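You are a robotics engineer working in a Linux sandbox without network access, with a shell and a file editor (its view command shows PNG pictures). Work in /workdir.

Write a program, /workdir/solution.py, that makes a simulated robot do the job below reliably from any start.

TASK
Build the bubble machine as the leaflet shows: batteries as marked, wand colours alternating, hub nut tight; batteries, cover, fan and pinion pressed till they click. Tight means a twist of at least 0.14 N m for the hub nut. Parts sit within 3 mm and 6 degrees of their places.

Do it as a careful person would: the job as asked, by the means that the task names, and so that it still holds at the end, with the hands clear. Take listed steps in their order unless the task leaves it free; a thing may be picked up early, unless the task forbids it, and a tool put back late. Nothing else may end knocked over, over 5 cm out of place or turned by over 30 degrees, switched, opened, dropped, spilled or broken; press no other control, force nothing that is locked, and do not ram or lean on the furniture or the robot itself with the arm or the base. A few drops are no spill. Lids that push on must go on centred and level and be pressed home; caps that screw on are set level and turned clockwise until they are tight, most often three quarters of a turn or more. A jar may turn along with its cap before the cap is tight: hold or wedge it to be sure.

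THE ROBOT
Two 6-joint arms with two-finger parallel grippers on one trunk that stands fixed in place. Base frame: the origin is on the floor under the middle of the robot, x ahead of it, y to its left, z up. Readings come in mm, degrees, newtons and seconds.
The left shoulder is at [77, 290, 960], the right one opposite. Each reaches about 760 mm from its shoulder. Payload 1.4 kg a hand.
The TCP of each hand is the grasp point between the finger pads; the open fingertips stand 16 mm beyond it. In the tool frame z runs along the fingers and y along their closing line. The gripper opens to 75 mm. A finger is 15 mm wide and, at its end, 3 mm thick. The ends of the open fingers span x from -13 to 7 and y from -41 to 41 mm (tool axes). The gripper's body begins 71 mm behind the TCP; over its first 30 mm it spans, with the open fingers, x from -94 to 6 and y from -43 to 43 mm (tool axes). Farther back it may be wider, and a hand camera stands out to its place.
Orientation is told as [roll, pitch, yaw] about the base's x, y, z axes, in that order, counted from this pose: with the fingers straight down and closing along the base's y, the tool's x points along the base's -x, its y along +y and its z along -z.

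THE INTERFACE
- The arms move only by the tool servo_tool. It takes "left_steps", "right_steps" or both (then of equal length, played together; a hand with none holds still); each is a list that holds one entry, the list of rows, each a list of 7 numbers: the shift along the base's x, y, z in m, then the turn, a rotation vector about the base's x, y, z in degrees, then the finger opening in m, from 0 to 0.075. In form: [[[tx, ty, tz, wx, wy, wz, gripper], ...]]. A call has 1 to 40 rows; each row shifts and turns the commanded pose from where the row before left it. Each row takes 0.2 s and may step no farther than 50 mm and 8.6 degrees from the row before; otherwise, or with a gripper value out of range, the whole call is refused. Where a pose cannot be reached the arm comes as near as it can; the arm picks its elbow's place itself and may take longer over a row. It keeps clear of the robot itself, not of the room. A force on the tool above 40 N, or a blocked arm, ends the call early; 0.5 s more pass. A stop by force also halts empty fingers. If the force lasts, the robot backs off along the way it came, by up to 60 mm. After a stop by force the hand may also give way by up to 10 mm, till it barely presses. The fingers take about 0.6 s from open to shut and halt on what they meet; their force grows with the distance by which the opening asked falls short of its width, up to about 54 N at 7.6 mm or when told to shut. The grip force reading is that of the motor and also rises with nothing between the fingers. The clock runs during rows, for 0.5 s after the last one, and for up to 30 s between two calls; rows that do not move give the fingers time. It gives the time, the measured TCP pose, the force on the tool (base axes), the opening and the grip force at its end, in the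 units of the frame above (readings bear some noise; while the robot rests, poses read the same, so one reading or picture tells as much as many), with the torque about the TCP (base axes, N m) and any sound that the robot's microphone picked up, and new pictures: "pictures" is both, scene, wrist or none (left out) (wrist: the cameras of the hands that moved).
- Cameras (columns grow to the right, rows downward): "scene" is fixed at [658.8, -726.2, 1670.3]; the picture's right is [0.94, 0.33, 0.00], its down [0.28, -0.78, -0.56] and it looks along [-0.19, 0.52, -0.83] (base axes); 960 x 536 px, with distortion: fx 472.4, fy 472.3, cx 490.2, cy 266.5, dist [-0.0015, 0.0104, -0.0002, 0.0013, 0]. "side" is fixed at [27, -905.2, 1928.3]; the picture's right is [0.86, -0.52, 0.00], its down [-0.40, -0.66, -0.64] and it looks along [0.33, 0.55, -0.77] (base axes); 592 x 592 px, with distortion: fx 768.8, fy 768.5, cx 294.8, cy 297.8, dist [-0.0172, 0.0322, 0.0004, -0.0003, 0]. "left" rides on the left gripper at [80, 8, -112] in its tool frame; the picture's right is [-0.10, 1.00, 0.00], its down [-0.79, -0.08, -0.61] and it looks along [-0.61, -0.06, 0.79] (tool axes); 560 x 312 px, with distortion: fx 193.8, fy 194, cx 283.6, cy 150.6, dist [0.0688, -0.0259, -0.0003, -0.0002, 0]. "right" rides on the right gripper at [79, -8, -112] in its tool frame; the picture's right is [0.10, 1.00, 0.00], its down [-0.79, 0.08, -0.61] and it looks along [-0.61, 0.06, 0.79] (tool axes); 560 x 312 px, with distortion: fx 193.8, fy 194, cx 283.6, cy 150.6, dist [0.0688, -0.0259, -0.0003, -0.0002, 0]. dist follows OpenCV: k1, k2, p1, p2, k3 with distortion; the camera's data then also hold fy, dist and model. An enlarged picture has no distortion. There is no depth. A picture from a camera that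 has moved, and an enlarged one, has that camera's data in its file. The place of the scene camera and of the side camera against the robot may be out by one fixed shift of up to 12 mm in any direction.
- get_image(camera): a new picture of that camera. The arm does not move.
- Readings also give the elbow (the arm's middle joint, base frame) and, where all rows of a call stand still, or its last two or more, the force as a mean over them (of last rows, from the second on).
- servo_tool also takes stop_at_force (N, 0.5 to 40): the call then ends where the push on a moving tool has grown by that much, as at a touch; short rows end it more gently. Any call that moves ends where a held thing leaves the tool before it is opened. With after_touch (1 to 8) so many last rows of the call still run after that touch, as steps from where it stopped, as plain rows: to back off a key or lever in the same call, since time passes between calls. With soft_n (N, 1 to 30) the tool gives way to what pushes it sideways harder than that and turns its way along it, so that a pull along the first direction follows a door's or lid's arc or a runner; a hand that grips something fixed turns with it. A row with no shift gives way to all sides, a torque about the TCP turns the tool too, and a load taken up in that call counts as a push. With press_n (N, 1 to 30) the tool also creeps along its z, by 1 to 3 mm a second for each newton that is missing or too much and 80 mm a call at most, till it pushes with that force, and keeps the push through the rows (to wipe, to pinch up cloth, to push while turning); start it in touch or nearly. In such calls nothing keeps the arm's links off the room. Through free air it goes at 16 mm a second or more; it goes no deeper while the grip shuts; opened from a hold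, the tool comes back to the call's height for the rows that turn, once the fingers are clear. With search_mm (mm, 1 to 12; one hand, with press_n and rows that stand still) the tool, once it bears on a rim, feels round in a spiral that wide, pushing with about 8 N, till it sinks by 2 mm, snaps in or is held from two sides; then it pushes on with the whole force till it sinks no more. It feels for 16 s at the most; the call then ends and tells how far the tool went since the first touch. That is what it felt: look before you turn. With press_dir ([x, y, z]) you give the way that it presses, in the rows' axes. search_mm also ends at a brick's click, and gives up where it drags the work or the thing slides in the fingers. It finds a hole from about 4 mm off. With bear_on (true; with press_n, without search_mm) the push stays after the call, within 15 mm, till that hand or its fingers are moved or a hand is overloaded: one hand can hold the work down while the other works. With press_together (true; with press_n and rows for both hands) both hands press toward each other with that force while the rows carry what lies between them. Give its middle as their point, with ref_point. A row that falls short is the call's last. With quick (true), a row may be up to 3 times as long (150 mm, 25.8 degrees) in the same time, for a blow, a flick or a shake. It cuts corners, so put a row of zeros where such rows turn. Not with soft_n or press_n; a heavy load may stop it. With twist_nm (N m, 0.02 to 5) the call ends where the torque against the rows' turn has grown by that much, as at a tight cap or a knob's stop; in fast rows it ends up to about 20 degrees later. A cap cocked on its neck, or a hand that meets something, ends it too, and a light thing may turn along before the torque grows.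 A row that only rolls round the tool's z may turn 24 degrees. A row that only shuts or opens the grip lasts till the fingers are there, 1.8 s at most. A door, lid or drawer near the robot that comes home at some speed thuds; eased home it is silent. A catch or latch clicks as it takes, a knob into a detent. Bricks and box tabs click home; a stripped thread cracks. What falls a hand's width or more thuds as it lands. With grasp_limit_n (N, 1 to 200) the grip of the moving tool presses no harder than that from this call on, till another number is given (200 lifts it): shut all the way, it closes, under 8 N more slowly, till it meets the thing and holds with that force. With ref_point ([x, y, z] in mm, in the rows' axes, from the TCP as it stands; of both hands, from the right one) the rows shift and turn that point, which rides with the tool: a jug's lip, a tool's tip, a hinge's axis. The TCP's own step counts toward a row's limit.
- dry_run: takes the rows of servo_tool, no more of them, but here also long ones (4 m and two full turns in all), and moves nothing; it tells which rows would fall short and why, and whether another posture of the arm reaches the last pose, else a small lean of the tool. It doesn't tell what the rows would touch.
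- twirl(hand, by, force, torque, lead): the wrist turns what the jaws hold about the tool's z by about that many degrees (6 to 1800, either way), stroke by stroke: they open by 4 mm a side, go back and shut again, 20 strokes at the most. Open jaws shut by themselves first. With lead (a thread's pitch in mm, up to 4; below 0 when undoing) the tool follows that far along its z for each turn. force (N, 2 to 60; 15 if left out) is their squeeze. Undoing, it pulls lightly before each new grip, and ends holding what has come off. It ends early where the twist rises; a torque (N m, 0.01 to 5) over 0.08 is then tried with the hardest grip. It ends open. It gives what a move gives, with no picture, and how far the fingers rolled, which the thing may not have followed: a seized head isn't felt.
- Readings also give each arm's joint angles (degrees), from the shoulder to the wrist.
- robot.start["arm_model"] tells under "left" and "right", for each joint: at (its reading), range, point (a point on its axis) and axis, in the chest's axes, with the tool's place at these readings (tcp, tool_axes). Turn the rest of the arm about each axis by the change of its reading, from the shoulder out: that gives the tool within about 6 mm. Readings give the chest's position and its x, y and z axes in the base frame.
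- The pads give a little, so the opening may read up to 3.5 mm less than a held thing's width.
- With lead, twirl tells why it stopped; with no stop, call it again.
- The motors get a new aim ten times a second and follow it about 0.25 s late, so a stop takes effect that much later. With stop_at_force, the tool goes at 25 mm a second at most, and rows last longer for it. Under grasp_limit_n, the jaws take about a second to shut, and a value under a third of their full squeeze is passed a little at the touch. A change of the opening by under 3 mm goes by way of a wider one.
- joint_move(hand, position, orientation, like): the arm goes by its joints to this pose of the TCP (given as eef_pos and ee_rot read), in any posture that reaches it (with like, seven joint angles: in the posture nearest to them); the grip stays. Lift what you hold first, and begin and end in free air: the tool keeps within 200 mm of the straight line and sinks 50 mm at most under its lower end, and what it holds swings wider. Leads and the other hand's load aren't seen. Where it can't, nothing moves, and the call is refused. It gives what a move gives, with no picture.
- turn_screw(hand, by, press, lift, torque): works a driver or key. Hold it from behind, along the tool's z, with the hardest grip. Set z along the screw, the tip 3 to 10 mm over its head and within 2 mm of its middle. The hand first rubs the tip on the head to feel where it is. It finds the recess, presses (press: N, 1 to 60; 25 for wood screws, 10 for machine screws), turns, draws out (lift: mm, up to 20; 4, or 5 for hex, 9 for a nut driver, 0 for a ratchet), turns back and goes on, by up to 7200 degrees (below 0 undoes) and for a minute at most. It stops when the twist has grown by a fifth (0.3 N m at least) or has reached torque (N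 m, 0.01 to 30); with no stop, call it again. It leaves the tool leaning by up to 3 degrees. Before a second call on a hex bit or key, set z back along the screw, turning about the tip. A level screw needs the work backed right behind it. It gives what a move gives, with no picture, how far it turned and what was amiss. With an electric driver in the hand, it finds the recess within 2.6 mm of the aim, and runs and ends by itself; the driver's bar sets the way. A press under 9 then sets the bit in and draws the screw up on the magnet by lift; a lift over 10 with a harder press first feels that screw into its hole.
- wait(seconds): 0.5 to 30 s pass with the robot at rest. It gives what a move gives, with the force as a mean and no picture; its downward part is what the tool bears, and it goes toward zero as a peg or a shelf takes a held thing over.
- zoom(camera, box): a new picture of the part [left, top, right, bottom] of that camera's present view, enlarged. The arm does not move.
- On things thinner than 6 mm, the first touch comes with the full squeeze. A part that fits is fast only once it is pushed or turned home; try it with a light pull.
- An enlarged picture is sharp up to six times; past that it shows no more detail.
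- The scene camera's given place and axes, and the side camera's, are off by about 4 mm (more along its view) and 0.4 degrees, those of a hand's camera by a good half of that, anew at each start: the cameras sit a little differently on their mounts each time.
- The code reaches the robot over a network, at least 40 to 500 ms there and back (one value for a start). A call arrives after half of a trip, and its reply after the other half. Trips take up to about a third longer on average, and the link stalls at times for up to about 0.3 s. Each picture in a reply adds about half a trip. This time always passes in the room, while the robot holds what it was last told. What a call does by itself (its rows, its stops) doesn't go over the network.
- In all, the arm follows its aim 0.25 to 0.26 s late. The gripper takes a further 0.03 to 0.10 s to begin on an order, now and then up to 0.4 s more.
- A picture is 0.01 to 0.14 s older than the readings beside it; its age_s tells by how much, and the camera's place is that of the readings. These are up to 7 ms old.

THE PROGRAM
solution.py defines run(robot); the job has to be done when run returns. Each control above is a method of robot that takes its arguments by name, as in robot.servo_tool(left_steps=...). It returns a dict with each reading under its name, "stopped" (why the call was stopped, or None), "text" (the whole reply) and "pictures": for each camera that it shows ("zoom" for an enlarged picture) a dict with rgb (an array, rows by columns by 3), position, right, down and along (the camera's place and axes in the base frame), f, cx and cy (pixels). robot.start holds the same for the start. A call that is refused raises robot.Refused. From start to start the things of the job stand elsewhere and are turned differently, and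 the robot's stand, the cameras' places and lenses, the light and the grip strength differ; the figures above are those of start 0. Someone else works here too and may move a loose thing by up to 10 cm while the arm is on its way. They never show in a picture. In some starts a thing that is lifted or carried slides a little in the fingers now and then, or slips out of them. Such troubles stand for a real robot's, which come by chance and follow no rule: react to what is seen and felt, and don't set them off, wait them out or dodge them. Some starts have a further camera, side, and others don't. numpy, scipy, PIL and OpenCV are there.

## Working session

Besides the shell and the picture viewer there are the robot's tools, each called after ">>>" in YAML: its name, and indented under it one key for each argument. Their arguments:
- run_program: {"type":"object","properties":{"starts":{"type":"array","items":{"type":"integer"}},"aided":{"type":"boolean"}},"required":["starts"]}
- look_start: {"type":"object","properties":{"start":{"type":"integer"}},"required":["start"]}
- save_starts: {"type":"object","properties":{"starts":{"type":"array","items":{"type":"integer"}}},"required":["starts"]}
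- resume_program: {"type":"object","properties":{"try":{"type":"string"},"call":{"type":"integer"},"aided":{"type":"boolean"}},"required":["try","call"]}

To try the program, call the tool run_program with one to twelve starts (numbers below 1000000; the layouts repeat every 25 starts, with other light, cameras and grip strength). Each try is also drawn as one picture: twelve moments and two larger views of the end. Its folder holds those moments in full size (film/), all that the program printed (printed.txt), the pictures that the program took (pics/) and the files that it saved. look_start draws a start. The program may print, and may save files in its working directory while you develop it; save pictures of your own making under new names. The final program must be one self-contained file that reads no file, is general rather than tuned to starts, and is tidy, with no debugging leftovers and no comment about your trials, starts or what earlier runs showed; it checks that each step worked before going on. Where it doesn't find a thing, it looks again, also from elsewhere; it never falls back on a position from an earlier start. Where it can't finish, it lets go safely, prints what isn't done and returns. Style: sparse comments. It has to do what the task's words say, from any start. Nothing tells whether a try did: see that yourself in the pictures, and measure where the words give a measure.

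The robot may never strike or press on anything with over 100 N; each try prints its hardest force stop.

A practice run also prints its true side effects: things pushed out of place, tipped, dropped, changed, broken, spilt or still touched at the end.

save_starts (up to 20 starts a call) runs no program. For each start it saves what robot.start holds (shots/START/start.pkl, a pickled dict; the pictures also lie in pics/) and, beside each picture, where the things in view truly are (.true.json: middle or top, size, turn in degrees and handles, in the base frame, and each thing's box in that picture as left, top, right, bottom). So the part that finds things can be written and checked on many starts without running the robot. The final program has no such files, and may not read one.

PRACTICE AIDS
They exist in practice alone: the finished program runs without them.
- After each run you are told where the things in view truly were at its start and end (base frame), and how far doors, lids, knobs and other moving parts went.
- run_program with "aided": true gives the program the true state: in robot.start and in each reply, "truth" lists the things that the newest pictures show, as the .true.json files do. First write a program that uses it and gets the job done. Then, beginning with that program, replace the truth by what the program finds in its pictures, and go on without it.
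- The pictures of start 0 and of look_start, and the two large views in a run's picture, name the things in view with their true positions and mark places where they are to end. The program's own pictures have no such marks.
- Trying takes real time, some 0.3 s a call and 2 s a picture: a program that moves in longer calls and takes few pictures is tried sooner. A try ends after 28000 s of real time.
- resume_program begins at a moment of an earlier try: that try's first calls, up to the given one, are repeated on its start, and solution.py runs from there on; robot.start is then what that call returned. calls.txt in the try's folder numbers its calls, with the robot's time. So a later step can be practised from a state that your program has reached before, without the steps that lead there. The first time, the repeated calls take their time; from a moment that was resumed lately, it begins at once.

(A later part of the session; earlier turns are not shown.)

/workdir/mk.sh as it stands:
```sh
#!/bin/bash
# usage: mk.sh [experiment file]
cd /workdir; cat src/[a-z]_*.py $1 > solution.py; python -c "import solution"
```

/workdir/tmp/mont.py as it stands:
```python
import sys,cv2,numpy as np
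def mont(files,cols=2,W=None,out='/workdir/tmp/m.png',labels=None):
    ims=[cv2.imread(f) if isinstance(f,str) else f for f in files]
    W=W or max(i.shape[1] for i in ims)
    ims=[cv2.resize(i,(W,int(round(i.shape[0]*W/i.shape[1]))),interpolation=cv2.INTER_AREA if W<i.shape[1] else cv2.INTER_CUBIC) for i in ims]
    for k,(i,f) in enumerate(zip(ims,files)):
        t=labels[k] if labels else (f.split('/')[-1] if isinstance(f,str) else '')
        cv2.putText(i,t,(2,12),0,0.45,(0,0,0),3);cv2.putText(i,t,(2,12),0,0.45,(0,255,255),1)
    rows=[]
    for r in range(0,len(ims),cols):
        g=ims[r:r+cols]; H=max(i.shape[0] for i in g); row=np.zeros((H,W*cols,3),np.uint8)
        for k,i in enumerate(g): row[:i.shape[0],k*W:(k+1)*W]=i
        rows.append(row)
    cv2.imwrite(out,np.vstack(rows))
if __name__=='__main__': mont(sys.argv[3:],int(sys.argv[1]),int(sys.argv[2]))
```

```bash
cd /workdir; cat src/i_build.py
```

```text
# ---------------------------------------------------------------- building

class Builder(Bench):
    def prepare(self):
        self.survey()
        if not self.fitted:
            raise Setback("the base is not to be seen")
        base = self.fitted[0]
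        for arm in self.arms[::-1]:
            for _ in range(3):
                self.travel(arm, arm.facing(base.middle, heading(base.middle - SHOULDER[arm.hand]), 10, 330))
                known = arm.find_fingers() and self.calibrate(arm)
                log("flaws", None, known, arm.flaws, gap(arm.told_mount, arm.mount))  #D
                self.park(arm)
                if (self.check_base() or 0) < 6 and known:
                    break
            else:
                raise Setback(f"the {arm.hand} hand's camera does not find the base")
        self.area = cv2.convexHull(np.float32([thing.middle[:2] for thing in self.things]))[:, 0]

    def around(self, thing, distance):
        return [each for each in self.things if norm(each.middle - thing.middle) < distance + each.kind.radius]

    def besides(self, thing):
        return [each for each in self.things if each is not thing]

    def measure(self, arm, thing, doubt):
        """Corrects a loose thing's pose by a close look."""
        kind = thing.kind
        view = arm.look(carry(thing.T, kind.points), 3 + 2 * doubt)
        others = [each.body for each in self.around(thing, 130) if each is not thing]
        frame = shift(*thing.middle)
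        spin = 4 * (len(kind.yaws(thing.T, 30)) > 1)
        fit = Fit([view], [thing.body], frame, [doubt, doubt, min(doubt, 2.5), 0.4, 0.4, spin], others)
        scale = view.scale(thing.middle)
        fit.search(2 * doubt * scale, keep=2, cell=max(scale / 2, 1))
        if kind.teeth:
            fit = Fit([view], [(kind.detail, fit.placed()[0][1])], fit.placed()[0][1], [1, 1, 1, 0.4, 0.4, 20], others)
            fit.search(scale, [np.r_[np.zeros(5), k * 90 / kind.teeth] for k in range(-2, 2)], 3, widths=(0.5, 0.3, 0.2))
        elif kind.detail is not kind.shape:
            fit.bodies = [(kind.detail, thing.T)]
            fit.refine((0.5, 0.3))
        log("measure", fit, kind.name)  #D
        if fit.score < 0.3:
            self.loose.remove(thing)
            raise Setback("it is not where it was")
        seen = fit.placed()[0][1]
        change = gap(thing.T @ shift(*kind.middle), seen @ shift(*kind.middle))
        thing.T = moved(thing.T @ shift(*kind.middle), change * (1, 1, 0, 0, 0, 1)) @ shift(*-kind.middle)
        arm.assume(thing.T @ inv(seen) @ arm.pose())

    def pick(self, thing, move):
        """Grips a thing; gives the pose that it is to be brought to."""
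        arm, kind, grip = move.arm, thing.kind, move.grip
        planned, before = thing.T, self.around(thing, 90)
        top = carry(thing.T, kind.points)[:, 2].max() - carry(move.take, TIP)[:, 2].min()
        arm.opening = 75.0
        self.travel(arm, shift(z=top + 22) @ move.take, land=False)
        view = arm.look()
        self.locate(arm, [view], self.around(thing, 200), (4, 0.7), 10)
        self.review(view)
        if set(self.around(thing, 90)) != set(before):
            raise Setback("something has been moved")
        arm.opening = min(grip.width + 2 * grip.room, 75)
        for height, doubt in ((top + 6, 4), (3, 2), (0, 1), (0, 1)):
            self.measure(arm, thing, doubt)
            take = kind.nearest(thing.T, planned) @ inv(planned) @ move.take
            for k in range(1 if height else 6):
                miss = carry(take, PAD) - carry(arm.pose(), PAD)
                log("pick miss", None, miss, arm.force)  #D
                if norm(miss) < 1.2 + 0.15 * k:
                    break
                arm.go(shift(z=height) @ take, pace=9, rest=1)
            if height == k == 0:
                break
        if norm(carry(take, PAD) - carry(arm.pose(), PAD)) > 4:
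            raise Setback("the hand does not get to it")
        hold = inv(arm.pose()) @ thing.T
        arm.grip(0, grasp_limit_n=30)
        log("gripped", None, arm.width, grip.width, arm.force)  #D
        self.loose.remove(thing)
        if abs(arm.width - grip.width + 1) > 2.5:
            raise Setback("the grip missed")
        ideal = inv(take) @ thing.T
        off = gap(shift(*PAD), hold @ inv(ideal) @ shift(*PAD))
        arm.load = Thing(kind, moved(shift(*PAD), off * (1, 0, 1, 0, 1, 0)) @ shift(*-PAD) @ ideal)
        return move.give @ ideal

    def drag(self, thing):
        """Pulls a thing that no grip reaches nearer with a fingertip."""
        arm, T, pull = plan_drag(thing, self.arms, self.besides(thing))
        log("DRAG", None, thing.kind.name, arm.solve(T), pull, carry(inv(thing.T) @ T, TIP.mean(0)))  #D
        hold, tip = inv(thing.T) @ T, TIP.mean(0)
        arm.opening = 75.0
        self.travel(arm, tool(thing.middle + 60 * UP, heading(thing.middle - SHOULDER[arm.hand]), 45))
        self.measure(arm, thing, 5)
        T = thing.T @ hold
        arm.opening = 0.0
        self.travel(arm, shift(z=14) @ T)
        arm.go(shift(z=-2) @ T, tip, 4)
        arm.push(tip, 5)
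        log("touch", None, gap(T, arm.pose()), arm.force)  #D
        self.loose.remove(thing)
        arm.push(tip, 5, path=arm.line(arm.pose(), shift(*pull) @ arm.pose(), 4))
        log("pulled", None, gap(T, arm.pose()), arm.force)  #D
        arm.go(shift(z=20) @ arm.pose(), pace=5)

    def gauge_load(self, arm, views, doubt):
        """Measures the part's place in the hand, where it may have slid."""
        frame = arm.pose() @ shift(*PAD)
        fit = Fit(views, [(arm.load.kind.detail, arm.held().T)], frame, [doubt, 0.3, doubt, 0.7, 2 * doubt, 0.7],
                  [thing.body for thing in self.fitted])
        fit.refine((1.0, 0.6, 0.35, 0.25))
        if fit.score < 0.75 * arm.load.score:
            slid = Fit(views, fit.bodies, frame, [7, 0.3, 7, 0.7, 10, 0.7], fit.blockers)
            starts = [np.r_[depth * arm.mount[:3, 2] * (1, 0, 1), 0, tilt, 0] for depth in (-6, 0, 6) for tilt in range(-21, 22, 7)]
            scale = views[0].scale(pos(frame))
            slid.search(10 * scale, starts, 4, max(scale / 2, 1), (3, 2, 1.3, 0.8, 0.5, 0.35, 0.25))
            log("slid?", slid)  #D
            fit = slid if slid.score > 1.15 * fit.score else fit
        log("in hand", fit, arm.load.kind.name)  #D
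        arm.load.T, arm.load.score = inv(arm.pose()) @ fit.placed()[0][1], fit.score

    def sight(self, arm, points, watcher, doubt):
        """Close views of these points, with the hands' places measured over the machine."""
        views = [arm.look(points, 12)]
        if doubt > 1:
            views.append(arm.look())
        fit = self.locate(arm, views[::-1], self.fitted, (doubt, doubt / 4), 8 * (doubt > 1))
        if doubt > 1:
            if fit.score < 0.25:
                raise Setback("the machine is not where it was")
            T = arm.pose()
            arm.learn(T, 4 * inv(fit.information))
            arm.assume(T)
        views = views[:1]
        if watcher:
            view = watcher.look(points, 25)
            arm.mask_hand(view)
            if self.locate(watcher, [view], self.fitted, (doubt, doubt / 8), 14 * (doubt > 1)).score > 0.3:
                views.append(view)
        return views

    def aim(self, arm, parent, place, watcher, doubt):
        """Measures the held part and what it goes on; gives its seat."""
        points = np.vstack([carry(T, arm.load.kind.points) for T in (arm.held().T, parent.T @ place)])
        views = self.sight(arm, points, watcher, doubt)
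        self.gauge_load(arm, views, doubt)
        if parent.parent:
            fit = Fit(views, [parent.body], parent.T, [0.4, 0.4, 0, 0, 0, doubt * bool(parent.kind.period)],
                      [each.body for each in self.besides(parent) + [arm.held()]]).refine((1.0, 0.6, 0.35, 0.25))
            log("parent", fit)  #D
            self.displace(parent, fit.change())
        return parent.T @ place

    def lower(self, arm, goal, entry):
        """Lowers the part step by step till it bears on something; tells how far above its goal that is."""
        T, point = goal @ inv(arm.load.T), pos(arm.load.T)
        height = aim = arm.held().T[2, 3] - goal[2, 3]
        while aim > -4 and height - aim < 5:
            aim = max(aim - (3.5 if height > entry - 2 else 9), -4)
            arm.go(shift(z=aim) @ T, point, 4)
            height = arm.held().T[2, 3] - goal[2, 3]
            log("lower", None, float(aim), gap(goal, arm.held().T), arm.force)  #D
        return height

    def press(self, arm, goal):
        """Presses the part home; tells whether it went."""
        kind = arm.load.kind
        for force in (5, 10, 15, 20, 25) if kind.clicks else (5, 9):
            arm.push(pos(arm.load.T), force)
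            height = arm.held().T[2, 3] - goal[2, 3]
            log("press", None, force, gap(goal, arm.held().T), arm.force, arm.moment)  #D
            if "snap" in arm.heard if kind.clicks else height < 1.2:
                return True
            if height > kind.entry - 2:
                break
        return False

    def insert(self, arm, parent, place):
        """Brings the held part to its place on the parent, and keeps hold of it."""
        kind = arm.load.kind
        self.travel(arm, shift(z=kind.entry + 20) @ parent.T @ place @ inv(arm.load.T), land=False)
        if self.follow_base(arm.look()) is None:
            raise Setback("the machine is not where it was")
        self.gauge_load(arm, [arm.look(carry(arm.held().T, kind.points), 12)], 2)
        place = inv(parent.T) @ best_pose(arm, [parent.T @ place], self.things, True)
        self.travel(arm, shift(z=kind.entry + 10) @ parent.T @ place @ inv(arm.load.T))
        watcher = self.watch(arm, arm.held())
        arm.heard = ""
        for attempt in range(10):
            if attempt % 2 == 0:
                goal = self.aim(arm, parent, place, watcher, 1 if attempt else 3)
            log("aim", None, gap(goal, arm.held().T), arm.force)  #D
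            dither = shift(*carry(rz(137 * attempt), (0.8 * (attempt > 3), 0, 0)))
            arm.go(shift(z=kind.entry + 5) @ dither @ goal @ inv(arm.load.T), pos(arm.load.T), 4, 1)
            if attempt == 0:
                goal = self.aim(arm, parent, place, None, 0.7)
            self.lower(arm, dither @ goal, kind.entry)
            if self.press(arm, goal):
                arm.push(pos(arm.load.T), 1)
                goal = self.aim(arm, parent, place, watcher, 1)
                log("seated", None, gap(goal, arm.held().T), arm.force)  #D
                if kind.clicks or arm.held().T[2, 3] - goal[2, 3] < 2:
                    return goal, watcher
            log("PECK", None, kind.name)  #D
            arm.go(shift(z=kind.entry + 8) @ goal @ inv(arm.load.T), pos(arm.load.T), 4, 1)
        raise Setback("it does not go in")

    def release(self, arm):
        thing, arm.load = arm.held(), None
        arm.grip(arm.width + 5)
        top = carry(thing.T, thing.kind.points)[:, 2].max() - carry(arm.pose(), TIP)[:, 2].min()
        arm.go(shift(z=top + 8) @ arm.pose(), pace=6)
        return thing

    def confirm(self, arm, watcher, thing, goal):
        """Measures a part that has been let go; tells whether it sits in its place."""
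        kind = thing.kind
        views = self.sight(arm, carry(thing.T, kind.points), watcher, 1)
        fit = Fit(views, [(kind.detail, thing.T)], thing.T, [2, 2, 2, 3, 3, 3], [each.body for each in self.fitted])
        thing.T = fit.refine((1.5, 1.0, 0.6, 0.35, 0.25)).placed()[0][1]
        goal = kind.nearest(goal, thing.T)
        off = gap(goal, thing.T)
        log("RESULT", fit, kind.name, off)  #D
        if fit.score < 0.25 or norm(off[:3]) > 2.6 or norm(off[3:]) > 5:
            return False
        thing.T = moved(goal, off * (0.6, 0.6, 0, 0, 0, 1))
        return True

    def put_down(self, arm, poses):
        kind = arm.load.kind
        goal = best_pose(arm, poses, self.things)
        self.travel(arm, shift(z=25) @ goal @ inv(arm.load.T), land=False)
        view = arm.look()
        self.locate(arm, [view], self.around(arm.held(), 200), (4, 0.7), 10)
        self.gauge_load(arm, [arm.look(carry(arm.held().T, kind.points), 12)], 2)
        arm.go(shift(z=10) @ goal @ inv(arm.load.T))
        self.lower(arm, goal, 0)
        thing = self.release(arm)
        thing.T = shift(*(pos(thing.T) - pos(goal))[:2]) @ goal
        self.loose.append(thing)

    def stroke(self, arm, seat, hold):
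        """The headings, clockwise, through which an arm can turn the nut in this hold."""
        lean = heading((seat @ hold)[:3, 1]) - 90
        yaws = heading(pos(seat) - SHOULDER[arm.hand]) - lean + np.arange(80, -81, -4)
        tools = seat @ rz(yaws) @ hold
        good = (arm.spare(tools) > 6) & (arm.solve(tools)[:, 2] > KINK + 22)
        runs = np.split(np.arange(len(yaws)), np.flatnonzero(np.diff(good)) + 1)
        return yaws[max(runs, key=lambda run: good[run].sum())] if good.any() else yaws[:0]

    def tighten(self, arm, end):
        """Turns the gripped nut clockwise toward the pose end; tells whether it became tight."""
        point, hold = pos(arm.load.T), inv(arm.load.T)
        for _ in range(12):
            left = wrap(yaw_of(arm.held().T) - yaw_of(end) - 90) + 90
            if left > 4:
                try:
                    path = [arm.solve(end @ rz(yaw) @ hold) for yaw in np.linspace(left, 0, int(left / 4) + 2)[1:]]
                    arm.push(point, 6, path=path, twist_nm=0.15)
                except Setback as why:
                    if "torque" not in str(why):
                        raise
                left = wrap(yaw_of(arm.held().T) - yaw_of(end) - 90) + 90
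            twists = [0.0]
            for step in range(1, 14):
                arm.push(point, 9, path=[arm.solve(end @ rz(left - 1 - step) @ hold)])
                twists.append(arm.moment[2] - np.cross(arm.pose()[:3, :3] @ point / 1000, arm.force)[2])
                log("creep", None, float(left), step, twists[-1], arm.width)  #D
                if min(twists[-2:]) > TIGHT + 0.09:
                    return True
                if step > 1 and max(twists[-2:]) < 0.1:
                    break
            if left < 15:
                break
        return False

    def screw(self, arm, seat):
        """Runs the gripped nut down its thread, stroke by stroke, till it is tight."""
        base = self.fitted[0]
        place = inv(base.T) @ seat
        self.park(self.other(arm))
        best = max(NUT.grips, key=lambda grip: len(self.stroke(arm, seat, grip.tool)) - 9 * grip.cost - 6 * abs(grip.tool[2, 0] + 0.3))
        for _ in range(45):
            height = min(arm.held().T[2, 3] - seat[2, 3], 0)
            yaws = self.stroke(arm, seat, inv(arm.load.T))
            log("STROKE", None, float(height), len(yaws), arm.width)  #D
            tight = len(yaws) and self.tighten(arm, seat @ shift(z=height) @ rz(yaws[-1]))
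            arm.push(pos(arm.load.T), 1)
            seat = self.aim(arm, base, place, None, 1)
            if tight:
                return seat @ shift(z=-THREAD_LENGTH)
            nut = seat @ shift(z=np.clip(arm.held().T[2, 3] - seat[2, 3], -THREAD_LENGTH, 0))
            take = nut @ rz(self.stroke(arm, seat, best.tool)[0]) @ best.tool
            back = wrap(heading(take[:3, 1]) - heading(arm.pose()[:3, 1]) - 90) + 90
            arm.load = None
            arm.grip(best.width + 12)
            arm.follow([arm.solve(nut @ shift(z=2) @ rz(-yaw) @ inv(nut) @ take) for yaw in np.linspace(back, 0, 24)], rest=1)
            self.sight(arm, carry(nut, NUT.points), None, 2)
            for k in range(5):
                arm.go(take, rest=1)
                if norm(carry(take, PAD) - carry(arm.pose(), PAD)) < 1 + 0.2 * k:
                    break
            arm.grip(0, grasp_limit_n=40)
            arm.load = Thing(NUT, inv(arm.pose()) @ nut, 0.5)
            seat = self.aim(arm, base, place, None, 1)
        raise Setback("the nut does not get tight")

    def recover(self):
        """Sets down what a hand still holds and takes the hands clear."""
        for arm in self.arms:
            if arm.load and arm.width > 1.5:
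                try:
                    self.put_down(arm, resting_poses(arm.held(), self.things, self.area))
                except Setback as why:
                    log("SETBACK again", None, why)  #D
            arm.load = None
            if arm.opening == 0:
                arm.grip(arm.width + 8)

    def hemmed_in(self):
        """The parts that will be out of reach by their turn, since the growing machine stands in the way."""
        machine, rest, found = self.fitted[:1], list(self.loose), []
        for kind, parent, place in STEPS:
            seat = next(each.T for each in machine if each.kind is parent) @ place
            moves, thing = self.choose(rest, kind, seat, machine)
            if thing:
                rest.remove(thing)
                x, y, _ = carry(inv(machine[0].T), thing.middle)
                if x > 60 and -170 < y < 240 and (not moves or moves[0].cost > 20):
                    found.append(thing)
            machine.append(Thing(kind, seat))
        return found

    def choose(self, loose, kind, seat, machine):
        """Of the loose things of a kind, the one that is easiest to bring to a seat, and the moves for it."""
        plans = [(plan(thing, seat, self.arms, machine + [each for each in loose if each is not thing], self.area), thing)
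                 for thing in loose if thing.kind is kind]
        return min(plans, key=lambda each: each[0][-1].cost if each[0] else np.inf, default=([], None))

    def fetch(self, kind):
        """Brings the farthest part of a kind round to the front."""
        thing = max((each for each in self.loose if each.kind is kind), key=lambda each: each.middle[0])
        self.hint = thing.middle
        move = plan_fetch(thing, self.arms, self.besides(thing), self.area)
        log("FETCH", None, kind.name, move and move.cost)  #D
        if move is None:
            self.drag(thing)
            return False
        self.put_down(move.arm, [self.pick(thing, move)])
        return True

    def fit_part(self, kind, parent_kind, place):
        """Makes the next move with a part; tells whether the part is in its place after it."""
        parent = next(thing for thing in self.fitted if thing.kind is parent_kind)
        moves, thing = self.choose(self.loose, kind, parent.T @ place, self.fitted)
        log("PLAN", None, kind.name, [(m.arm.hand, m.grip.width, round(m.cost, 1), m.arm.solve(m.take).round(), m.arm.solve(m.give).round()) for m in moves])  #D
        self.hint = thing.middle
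        if not moves:
            self.drag(thing)
            return False
        arm, goal = moves[0].arm, self.pick(thing, moves[0])
        if len(moves) > 1:
            self.put_down(arm, [goal])
            return False
        goal, watcher = self.insert(arm, parent, inv(parent.T) @ kind.nearest(parent.T @ place, goal))
        if kind is NUT:
            goal = self.screw(arm, goal)
            watcher = self.watch(arm, arm.held())
        thing, self.hint = self.release(arm), pos(goal)
        if not self.confirm(arm, watcher, thing, goal):
            self.loose.append(thing)
            raise Setback("it does not sit right")
        thing.parent = parent
        self.fitted.append(thing)
        return True

    def persist(self, action, kind, *details):
        """Repeats an action on a part till it is done, finding the part anew after a setback. Gives the last trouble."""
        self.hint, trouble = None, "it could not be brought there"
        for _ in range(12):
            try:
                self.seek(kind, self.hint)
                if all(each.kind is not kind for each in self.loose):
                    return "it is not to be found"
                if action(kind, *details):
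                    return None
            except Setback as why:
                log("SETBACK", None, why)  #D
                trouble = str(why)
                self.hint = next((arm.held().middle for arm in self.arms if arm.load), self.hint)
                self.recover()
                self.check_base()
        return trouble


def run(robot):
    builder = Builder(robot)
    builder.prepare()
    for thing in builder.hemmed_in():
        checkpoint(builder)  #D
        builder.persist(builder.fetch, thing.kind)
    for step in STEPS:
        checkpoint(builder)  #D
        trouble = builder.persist(builder.fit_part, *step)
        if trouble:
            print(f"Not done from the {step[0].name} on: {trouble}.")
            break
    for arm in builder.arms:
        builder.park(arm)
```

```bash
cd /workdir; cat tmp/dev.py tmp/p1.py tmp/ed.py
```

```text
import glob,json,pickle,sys,time,os
sys.path.insert(0,'/workdir/tmp')
for _f in sorted(glob.glob('/workdir/src/[a-y]_*.py')): exec(compile(open(_f).read(),_f,'exec'))
from mont import mont
np.set_printoptions(precision=2,suppress=True,linewidth=170)
def loadpic(f):
    f=f[:-4] if f.endswith('.png') else f
    c=json.load(open(f+'.json')); c['rgb']=cv2.imread(f+'.png')[:,:,::-1]; return c
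def load(f): return View(loadpic(f))
def draw(view,bodies,blockers=(),k=2,crop=None,col=(0,0,255)):
    im=cv2.resize(view.rgb[:,:,::-1],None,fx=k,fy=k,interpolation=cv2.INTER_CUBIC)
    b=cv2.resize(view.blind,None,fx=k,fy=k,interpolation=cv2.INTER_NEAREST)
    cv2.drawContours(im,cv2.findContours(b,cv2.RETR_LIST,cv2.CHAIN_APPROX_NONE)[0],-1,(255,128,0),1)
    if not bodies: return im
    p,t=outline(view,bodies,blockers); u=(view.project(p)+.5)*k-.5
    for x,y in u: cv2.circle(im,(int(x*16),int(y*16)),12,col,-1,cv2.LINE_AA,4)
    if crop and len(u):
        c=(u.min(0)+u.max(0))/2; r=int((u.max(0)-u.min(0)).max()/2*crop)+4
        im=cv2.getRectSubPix(im,(2*r,2*r),(float(c[0]),float(c[1])))
    return im
def shapefit(make,par,obs,fixed=(),its=(1.5,1.0,0.7,0.5,0.4,0.35,0.35),psig=3.0):
    """obs: list of dict(views,T,frame,sigma)"""
    names=[n for n in par if n not in fixed]; p0=dict(par)
    fits=[Fit(o['views'],[(make(par),o['T'])],o.get('frame',o['T']),o['sigma']) for o in obs]
    for f,o in zip(fits,obs): f.d=o.get('d',np.zeros(6)).copy()
    for w in its:
        S=make(par); Sp=[make({**par,n:par[n]+1e-4}) for n in names]
        H=np.eye(len(names))/psig**2; g=-np.array([par[n]-p0[n] for n in names])/psig**2
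        for f,o in zip(fits,obs):
            f.bodies=[(S,o['T'])]; f.refine((w,)); T=f.placed()[0][1]; rows=[]
            for v in f.views:
                eye=carry(inv(T),pos(v.T)); p,t=S.edges(eye); P=carry(T,p)
                keep=v.shows(v.project(P))&~S.hides(p,eye)
                if keep.sum()<5: continue
                P=P[keep];px,nr=trace(v,P,t[keep]@T[:3,:3].T); sc=v.scale(P); band=np.hypot(w*sc,.7)
                off,cl=nearest_edges(v.tensor(),px,nr,band); wt=cl*np.exp(-.5*(off/band)**2)/(6*(.09+(.15*sc)**2))
                J=[]
                for s2 in Sp:
                    p2=s2.edges(eye)[0]
                    J.append(((v.project(carry(T,p2[keep]))-px)*nr).sum(1)/1e-4 if len(p2)==len(p) else np.zeros(len(px)))
                rows.append(np.c_[f._slopes(v,P,px,nr),np.array(J).T,off,wt])
            if not rows: continue
            rows=np.vstack(rows);A=rows[:,:-2];N=A.T@(A*rows[:,-1:]);b=A.T@(rows[:,-2]*rows[:,-1]);N[:6,:6]+=f.prior;b[:6]-=f.prior@f.d
            X=N[6:,:6]@inv(N[:6,:6]);H+=N[6:,6:]-X@N[:6,6:];g+=b[6:]-X@b[:6]
        dp=np.linalg.solve(H,g)
        for n,x in zip(names,dp): par[n]+=x
    S=make(par)
    for f,o in zip(fits,obs): f.bodies=[(S,o['T'])]; f.refine((.5,.35))
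    print(' '.join(f'{n}={par[n]:.2f}({s:.2f})' for n,s in zip(names,np.sqrt(np.diag(inv(H))))),'scores',np.array([f.score for f in fits]))
    return fits
if os.path.exists('/workdir/tmp/m.png'): os.remove('/workdir/tmp/m.png')
def piclist(run): return [f for f in sorted(glob.glob(run+'/pics/*.png'),key=lambda f:int(os.path.basename(f).split('_')[0])) if '/000_' not in f]
def readpose(st,h):
    T=shift(*st[h+'_eef_pos']);T[:3,:3]=Rotation.from_euler('xyz',st[h+'_ee_rot'],degrees=True).as_matrix();return T@DOWN
def plot(series,size=(300,200),title=''):
    im=np.full((size[1],size[0],3),255,np.uint8);A=np.vstack(series);lo,hi=A.min(0),A.max(0)+1e-9
    for s,c in zip(series,[(0,0,0),(0,0,255),(255,0,0),(0,150,0),(200,0,200),(0,160,200),(150,150,0)]*3):
        u=((np.array(s)-lo)/(hi-lo)*[size[0]-10,-(size[1]-24)]+[5,size[1]-5]).astype(np.int32);cv2.polylines(im,[u],False,c,1,cv2.LINE_AA)
        for x in u: cv2.circle(im,tuple(int(k) for k in x),1,c,-1)
    cv2.putText(im,f'{title} x{lo[0]:.1f}..{hi[0]:.1f} y{lo[1]:.2f}..{hi[1]:.2f}',(2,12),0,.4,(0,0,0));return im
def truthpose(t):
    T=shift(*t['centre'][:2],t['foot_top_z'][0])@rz(t['yaw'])
    if t['name']=='battery': return shift(*t['centre'])@rz(t['yaw'])@ry(90)
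    if 'bubble' in t['name']: return T@shift(-25)
    return T
def truth(n): return [(t['name'],truthpose(t)) for t in json.load(open(glob.glob(f'/workdir/shots/{n}/pics/*scene.true.json')[0]))['things']]
KN={k.name:k for k in KINDS};KN['yellow bubble wand']=YELLOW;KN['pink bubble wand']=PINK
SHAPES={n:k.shape for n,k in KN.items()}
KN['base']=BASE
def log(*a): pass
class Run:
    def __init__(s,name):
        s.dir=glob.glob(f'/workdir/runs/{name}')[0]; s.L=pickle.load(open(s.dir+'/log.pkl','rb'))
        s.files=dict(zip([c[0] for c in s.L['calls'] if c[1] in('zoom','get_image')][::-1],piclist(s.dir)[::-1]))
    def pic(s,n): return load(s.files[n])
    def shape(s,k): return FINGERS if k[0]=='fingers' else (KN[k[0]].detail if k[1] else KN[k[0]].shape)
    def fit(s,i):
        r=s.L['fits'][i]; V=[]
        for n,T,b in r['views']:
            v=s.pic(n); v.T=T; v.blind=cv2.imdecode(b,0); V.append(v)
        f=Fit(V,[(s.shape(k),T) for k,T in r['bodies']],r['frame'],np.ones(6),[(s.shape(k),T) for k,T in r['blockers']]); f.prior=r['prior']; f.d=r['d']; f.score=r['score']; return f
    def show(s,i,**k):
        f=s.fit(i); out=[draw(v,f.placed(),f.blockers,**k) for v in f.views]
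        for im in out: cv2.putText(im,str(i),(5,im.shape[0]//12),0,im.shape[0]/400,(255,255,255),max(1,im.shape[0]//250))
        return out
    def state(s,n=None): return pickle.loads(s.L['states'][n or max(s.L['states'])])
def jointlog(R,h):
    """per servo call: n, list of commanded joints per row, motors after, reply"""
    n=int(R.dir.split('start')[1]); st=R.L.get('start') or pickle.load(open(f'/workdir/shots/{n}/start.pkl','rb'))
    T=readpose(st,h); out=[]
    for k,name,a,r in R.L['calls']:
        if name=='servo_tool' and h+'_steps' in a:
            Q=[]
            for row in a[h+'_steps'][0]:
                T=moved(T,np.r_[np.array(row[:3])*1000,row[3:6]]); Q.append(joints(h,T))
            out.append((k,np.array(Q),joints(h,readpose(r,h)),r))
            if r['stopped']: T=readpose(r,h)
    return out
def canon(h,q):
    s=1 if h=='right' else -1
    return np.array([s*q[0],q[1],q[3],q[4],-s*(q[5]-90),-s*q[6]])
ff=lambda v:' '.join(f'{x:6.2f}' for x in v)
def obs(R,name,tags=('measure',),sigma=(2,2,1.5,.4,.4,0)):
    o=[]
    for i,r in enumerate(R.L['fits']):
        if r['tag'] in tags and r['bodies'][0][0][0]==name:
            f=R.fit(i); o.append(dict(views=f.views,T=f.placed()[0][1],sigma=sigma))
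    return o
from dev import *
lay=pickle.load(open('/workdir/tmp/lay.pkl','rb'))
class R: pass
for n in map(int,sys.argv[1:]):
    r=R(); r.start=pickle.load(open(f'/workdir/shots/{n}/start.pkl','rb'))
    b=Builder(r); B,items=lay[n]; B=shift(z=1)@B
    b.fitted=[Thing(BASE,B)]; b.loose=[Thing(KN[k],T) for k,T in items]
    b.area=cv2.convexHull(np.float32([t.middle[:2] for t in b.loose]))[:,0]
    out=[]; t0=time.time()
    def drag(t):
        try:
            a,T,p=plan_drag(t,b.arms,b.besides(t)); t.T=shift(*p)@t.T; out.append(f'drag {t.kind.name} {a.solve(T).round()}{p[:2].round()}'.replace('.','')); return True
        except Setback: out.append('NODRAG '+t.kind.name)
    for t in b.hemmed_in():
        for k in range(4):
            m=plan_fetch(t,b.arms,b.besides(t),b.area)
            if m: t.T=m.station.T; out.append(f'fetch {t.kind.name} w{m.grip.width} {m.cost:.0f}'); break
            if not drag(t): break
    for kind,par,seat in STEPS:
        seat=next(t.T for t in b.fitted if t.kind is par)@seat
        for k in range(4):
            m,t=b.choose(b.loose,kind,seat,b.fitted)
            if m or not t or not drag(t): break
        if t: b.loose.remove(t)
        if t and not m: out.append('NONE '+kind.name)
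        if m and (len(m)>1 or m[-1].cost>17): out.append(f"{kind.name}:{''.join(x.arm.hand[0] for x in m)}{m[-1].cost:.0f}")
        b.fitted.append(Thing(kind,seat))
    print(n,f'{time.time()-t0:.0f}s',' '.join('; '.join(out).split()))
def sub(f,*pairs):
    f='/workdir/src/'+f; s=open(f).read()
    for a,b in pairs:
        if isinstance(a,tuple):
            i=s.index(a[0]); j=s.index(a[1],i) if a[1] else len(s); s=s[:i]+b+s[j:]
        else:
            assert s.count(a)==1,(f,a,s.count(a)); s=s.replace(a,b)
    open(f,'w').write(s)
```

```bash
cd /workdir; ./mk.sh
```

```text
(no output)
```

>>> run_program:
  starts: [0,2,11,18]

```text
start 0: the program ran to its end; ended at 706 s after 396 calls; force stops 0; side effects: none; picture: runs/019_start0/film.png
truly, at the start (base frame, mm): fan motor middle [538.0, 308.0, 757.0], turned 26.0 degrees; gear motor middle [400.0, 407.0, 758.0], turned -33.0 degrees; fan duct middle [698.0, 410.0, 765.0], turned 31.0 degrees; small gear middle [353.0, 261.0, 749.0], turned -116.0 degrees; large gear middle [658.0, 140.0, 753.0], turned 170.0 degrees; wick holder middle [657.0, -325.0, 755.0], turned -137.0 degrees; foam wick middle [632.0, -85.0, 763.0], turned -7.0 degrees; wand hub middle [535.0, -542.0, 745.0], turned 106.0 degrees; yellow bubble wand middle [352.0, -217.0, 748.0], turned 166.0 degrees; pink bubble wand middle [464.0, -425.0, 748.0], turned -90.0 degrees; yellow bubble wand middle [546.0, -245.0, 748.0], turned 48.0 degrees; pink bubble wand middle [373.0, -486.0, 748.0], turned -25.0 degrees; yellow bubble wand middle [454.0, -323.0, 748.0], turned 82.0 degrees; pink bubble wand middle [710.0, -434.0, 748.0], turned -80.0 degrees; battery middle [455.0, 203.0, 747.0], turned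 -90.0 degrees; battery middle [373.0, 176.0, 747.0], turned -111.0 degrees
truly, at the end (base frame, mm): fan motor middle [510.0, -142.0, 776.0], turned -5.0 degrees; gear motor middle [559.0, -54.0, 777.0], turned -93.0 degrees; fan duct middle [698.0, 410.0, 765.0], turned 31.0 degrees; small gear middle [353.0, 261.0, 749.0], turned -116.0 degrees; large gear middle [658.0, 140.0, 753.0], turned 170.0 degrees; wick holder middle [657.0, -325.0, 755.0], turned -137.0 degrees; foam wick middle [632.0, -85.0, 763.0], turned -7.0 degrees; wand hub middle [535.0, -542.0, 745.0], turned 106.0 degrees; yellow bubble wand middle [352.0, -217.0, 748.0], turned 166.0 degrees; pink bubble wand middle [464.0, -425.0, 748.0], turned -90.0 degrees; yellow bubble wand middle [546.0, -245.0, 748.0], turned 48.0 degrees; pink bubble wand middle [373.0, -486.0, 748.0], turned -25.0 degrees; yellow bubble wand middle [454.0, -323.0, 748.0], turned 82.0 degrees; pink bubble wand middle [710.0, -434.0, 748.0], turned -80.0 degrees; battery middle [522.0, 48.0, 768.0], turned -90.0 degrees; battery middle [496.0, 48.0, 768.0], turned -89.0 degrees
Not done from the pinion on: it is not where it was.
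calls 396 sim 706 wall 1036 cpu 76

start 2: the program ran to its end; ended at 613 s after 422 calls; force stops 0; side effects: none; picture: runs/019_start2/film.png
truly, at the start (base frame, mm): fan motor middle [487.0, 138.0, 757.0], turned 117.0 degrees; gear motor middle [412.0, 371.0, 758.0], turned -110.0 degrees; fan duct middle [477.0, 216.0, 765.0], turned 5.0 degrees; small gear middle [722.0, 155.0, 749.0], turned -152.0 degrees; large gear middle [479.0, 344.0, 753.0], turned 85.0 degrees; wick holder middle [635.0, -208.0, 755.0], turned -76.0 degrees; foam wick middle [578.0, -278.0, 763.0], turned 146.0 degrees; wand hub middle [552.0, -387.0, 745.0], turned -92.0 degrees; yellow bubble wand middle [411.0, -252.0, 748.0], turned -9.0 degrees; pink bubble wand middle [422.0, -503.0, 748.0], turned -67.0 degrees; yellow bubble wand middle [537.0, -547.0, 748.0], turned 63.0 degrees; pink bubble wand middle [350.0, -498.0, 748.0], turned -61.0 degrees; yellow bubble wand middle [703.0, -7.0, 748.0], turned -176.0 degrees; pink bubble wand middle [389.0, -88.0, 748.0], turned 119.0 degrees; battery middle [410.0, 45.0, 747.0], turned -60.0 degrees; battery middle [364.0, 134.0, 747.0], turned -80.0 degrees
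truly, at the end (base frame, mm): fan motor middle [510.0, -139.0, 776.0], turned 98.0 degrees; gear motor middle [556.0, -51.0, 777.0], turned -168.0 degrees; fan duct middle [477.0, 216.0, 765.0], turned 5.0 degrees; small gear middle [722.0, 155.0, 749.0], turned -152.0 degrees; large gear middle [479.0, 344.0, 753.0], turned 85.0 degrees; wick holder middle [635.0, -208.0, 755.0], turned -76.0 degrees; foam wick middle [578.0, -278.0, 763.0], turned 146.0 degrees; wand hub middle [552.0, -387.0, 745.0], turned -92.0 degrees; yellow bubble wand middle [411.0, -252.0, 748.0], turned -9.0 degrees; pink bubble wand middle [422.0, -503.0, 748.0], turned -67.0 degrees; yellow bubble wand middle [537.0, -547.0, 748.0], turned 63.0 degrees; pink bubble wand middle [350.0, -498.0, 748.0], turned -61.0 degrees; yellow bubble wand middle [551.0, 282.0, 748.0], turned 179.0 degrees; pink bubble wand middle [389.0, -88.0, 748.0], turned 119.0 degrees; battery middle [516.0, 51.0, 768.0], turned -88.0 degrees; battery middle [490.0, 50.0, 768.0], turned -87.0 degrees
Not done from the fan on: it is not where it was.
calls 422 sim 613 wall 958 cpu 82

start 11: the program ran to its end; ended at 11 s after 2 calls; force stops 1, the hardest at 68 N; side effects: none; picture: runs/019_start11/film.png
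truly, at the start (base frame, mm): fan motor middle [614.0, -10.0, 757.0], turned -62.0 degrees; gear motor middle [344.0, 5.0, 758.0], turned 86.0 degrees; fan duct middle [455.0, 203.0, 765.0], turned 90.0 degrees; small gear middle [372.0, 377.0, 749.0], turned -159.0 degrees; large gear middle [627.0, 417.0, 753.0], turned 59.0 degrees; wick holder middle [548.0, -521.0, 755.0], turned 38.0 degrees; foam wick middle [367.0, -205.0, 763.0], turned 153.0 degrees; wand hub middle [536.0, -350.0, 745.0], turned -47.0 degrees; yellow bubble wand middle [289.0, -260.0, 748.0], turned -80.0 degrees; pink bubble wand middle [260.0, -71.0, 748.0], turned -65.0 degrees; yellow bubble wand middle [326.0, -421.0, 748.0], turned -37.0 degrees; pink bubble wand middle [350.0, -652.0, 748.0], turned -22.0 degrees; yellow bubble wand middle [348.0, -575.0, 748.0], turned 68.0 degrees; pink bubble wand middle [385.0, -301.0, 748.0], turned 111.0 degrees; battery middle [302.0, 51.0, 747.0], turned -93.0 degrees; battery middle [480.0, 102.0, 747.0], turned -58.0 degrees
truly, at the end (base frame, mm): fan motor middle [614.0, -10.0, 757.0], turned -62.0 degrees; gear motor middle [344.0, 5.0, 758.0], turned 86.0 degrees; fan duct middle [455.0, 203.0, 765.0], turned 90.0 degrees; small gear middle [372.0, 377.0, 749.0], turned -159.0 degrees; large gear middle [627.0, 417.0, 753.0], turned 59.0 degrees; wick holder middle [548.0, -521.0, 755.0], turned 38.0 degrees; foam wick middle [367.0, -205.0, 763.0], turned 153.0 degrees; wand hub middle [536.0, -350.0, 745.0], turned -47.0 degrees; yellow bubble wand middle [289.0, -260.0, 748.0], turned -80.0 degrees; pink bubble wand middle [260.0, -71.0, 748.0], turned -65.0 degrees; yellow bubble wand middle [326.0, -421.0, 748.0],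 turned -37.0 degrees; pink bubble wand middle [350.0, -652.0, 748.0], turned -22.0 degrees; yellow bubble wand middle [348.0, -575.0, 748.0], turned 68.0 degrees; pink bubble wand middle [385.0, -301.0, 748.0], turned 111.0 degrees; battery middle [302.0, 51.0, 747.0], turned -93.0 degrees; battery middle [480.0, 102.0, 747.0], turned -58.0 degrees
reply["stopped"])
<run_path>.Setback: stopped in row 27 (right hand): the force on the tool passed its limit at 68 N (the readings are from after the stop); the commanded pose is now the measured one

calls 2 sim 11 wall 9 cpu 1

start 18: the program ran to its end; ended at 525 s after 382 calls; force stops 0; side effects: none; picture: runs/019_start18/film.png
truly, at the start (base frame, mm): fan motor middle [340.0, 289.0, 757.0], turned -110.0 degrees; gear motor middle [358.0, -70.0, 758.0], turned -85.0 degrees; fan duct middle [451.0, 230.0, 765.0], turned 174.0 degrees; small gear middle [521.0, 347.0, 749.0], turned -59.0 degrees; large gear middle [359.0, 218.0, 753.0], turned 56.0 degrees; wick holder middle [540.0, -298.0, 755.0], turned -62.0 degrees; foam wick middle [535.0, -550.0, 763.0], turned 42.0 degrees; wand hub middle [772.0, -461.0, 745.0], turned 167.0 degrees; yellow bubble wand middle [377.0, -547.0, 748.0], turned -87.0 degrees; pink bubble wand middle [444.0, -396.0, 748.0], turned -36.0 degrees; yellow bubble wand middle [386.0, -303.0, 748.0], turned -93.0 degrees; pink bubble wand middle [605.0, -498.0, 748.0], turned 60.0 degrees; yellow bubble wand middle [366.0, -473.0, 748.0], turned 165.0 degrees; pink bubble wand middle [543.0, -398.0, 748.0], turned 58.0 degrees; battery middle [394.0, 21.0, 747.0], turned -104.0 degrees; battery middle [328.0, 53.0, 747.0], turned -55.0 degrees
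truly, at the end (base frame, mm): fan motor middle [510.0, -192.0, 776.0], turned -160.0 degrees; gear motor middle [559.0, -104.0, 777.0], turned -68.0 degrees; fan duct middle [438.0, 178.0, 765.0], turned 175.0 degrees; small gear middle [521.0, 347.0, 749.0], turned -59.0 degrees; large gear middle [359.0, 218.0, 753.0], turned 56.0 degrees; wick holder middle [540.0, -298.0, 755.0], turned -62.0 degrees; foam wick middle [535.0, -550.0, 763.0], turned 42.0 degrees; wand hub middle [772.0, -461.0, 745.0], turned 167.0 degrees; yellow bubble wand middle [377.0, -547.0, 748.0], turned -87.0 degrees; pink bubble wand middle [444.0, -396.0, 748.0], turned -36.0 degrees; yellow bubble wand middle [386.0, -303.0, 748.0], turned -93.0 degrees; pink bubble wand middle [605.0, -498.0, 748.0], turned 60.0 degrees; yellow bubble wand middle [366.0, -473.0, 748.0], turned 165.0 degrees; pink bubble wand middle [543.0, -398.0, 748.0], turned 58.0 degrees; battery middle [496.0, -2.0, 768.0], turned -90.0 degrees; battery middle [522.0, -2.0, 768.0], turned -90.0 degrees
Not done from the fan motor on: it is not to be found.
calls 382 sim 525 wall 848 cpu 69
```

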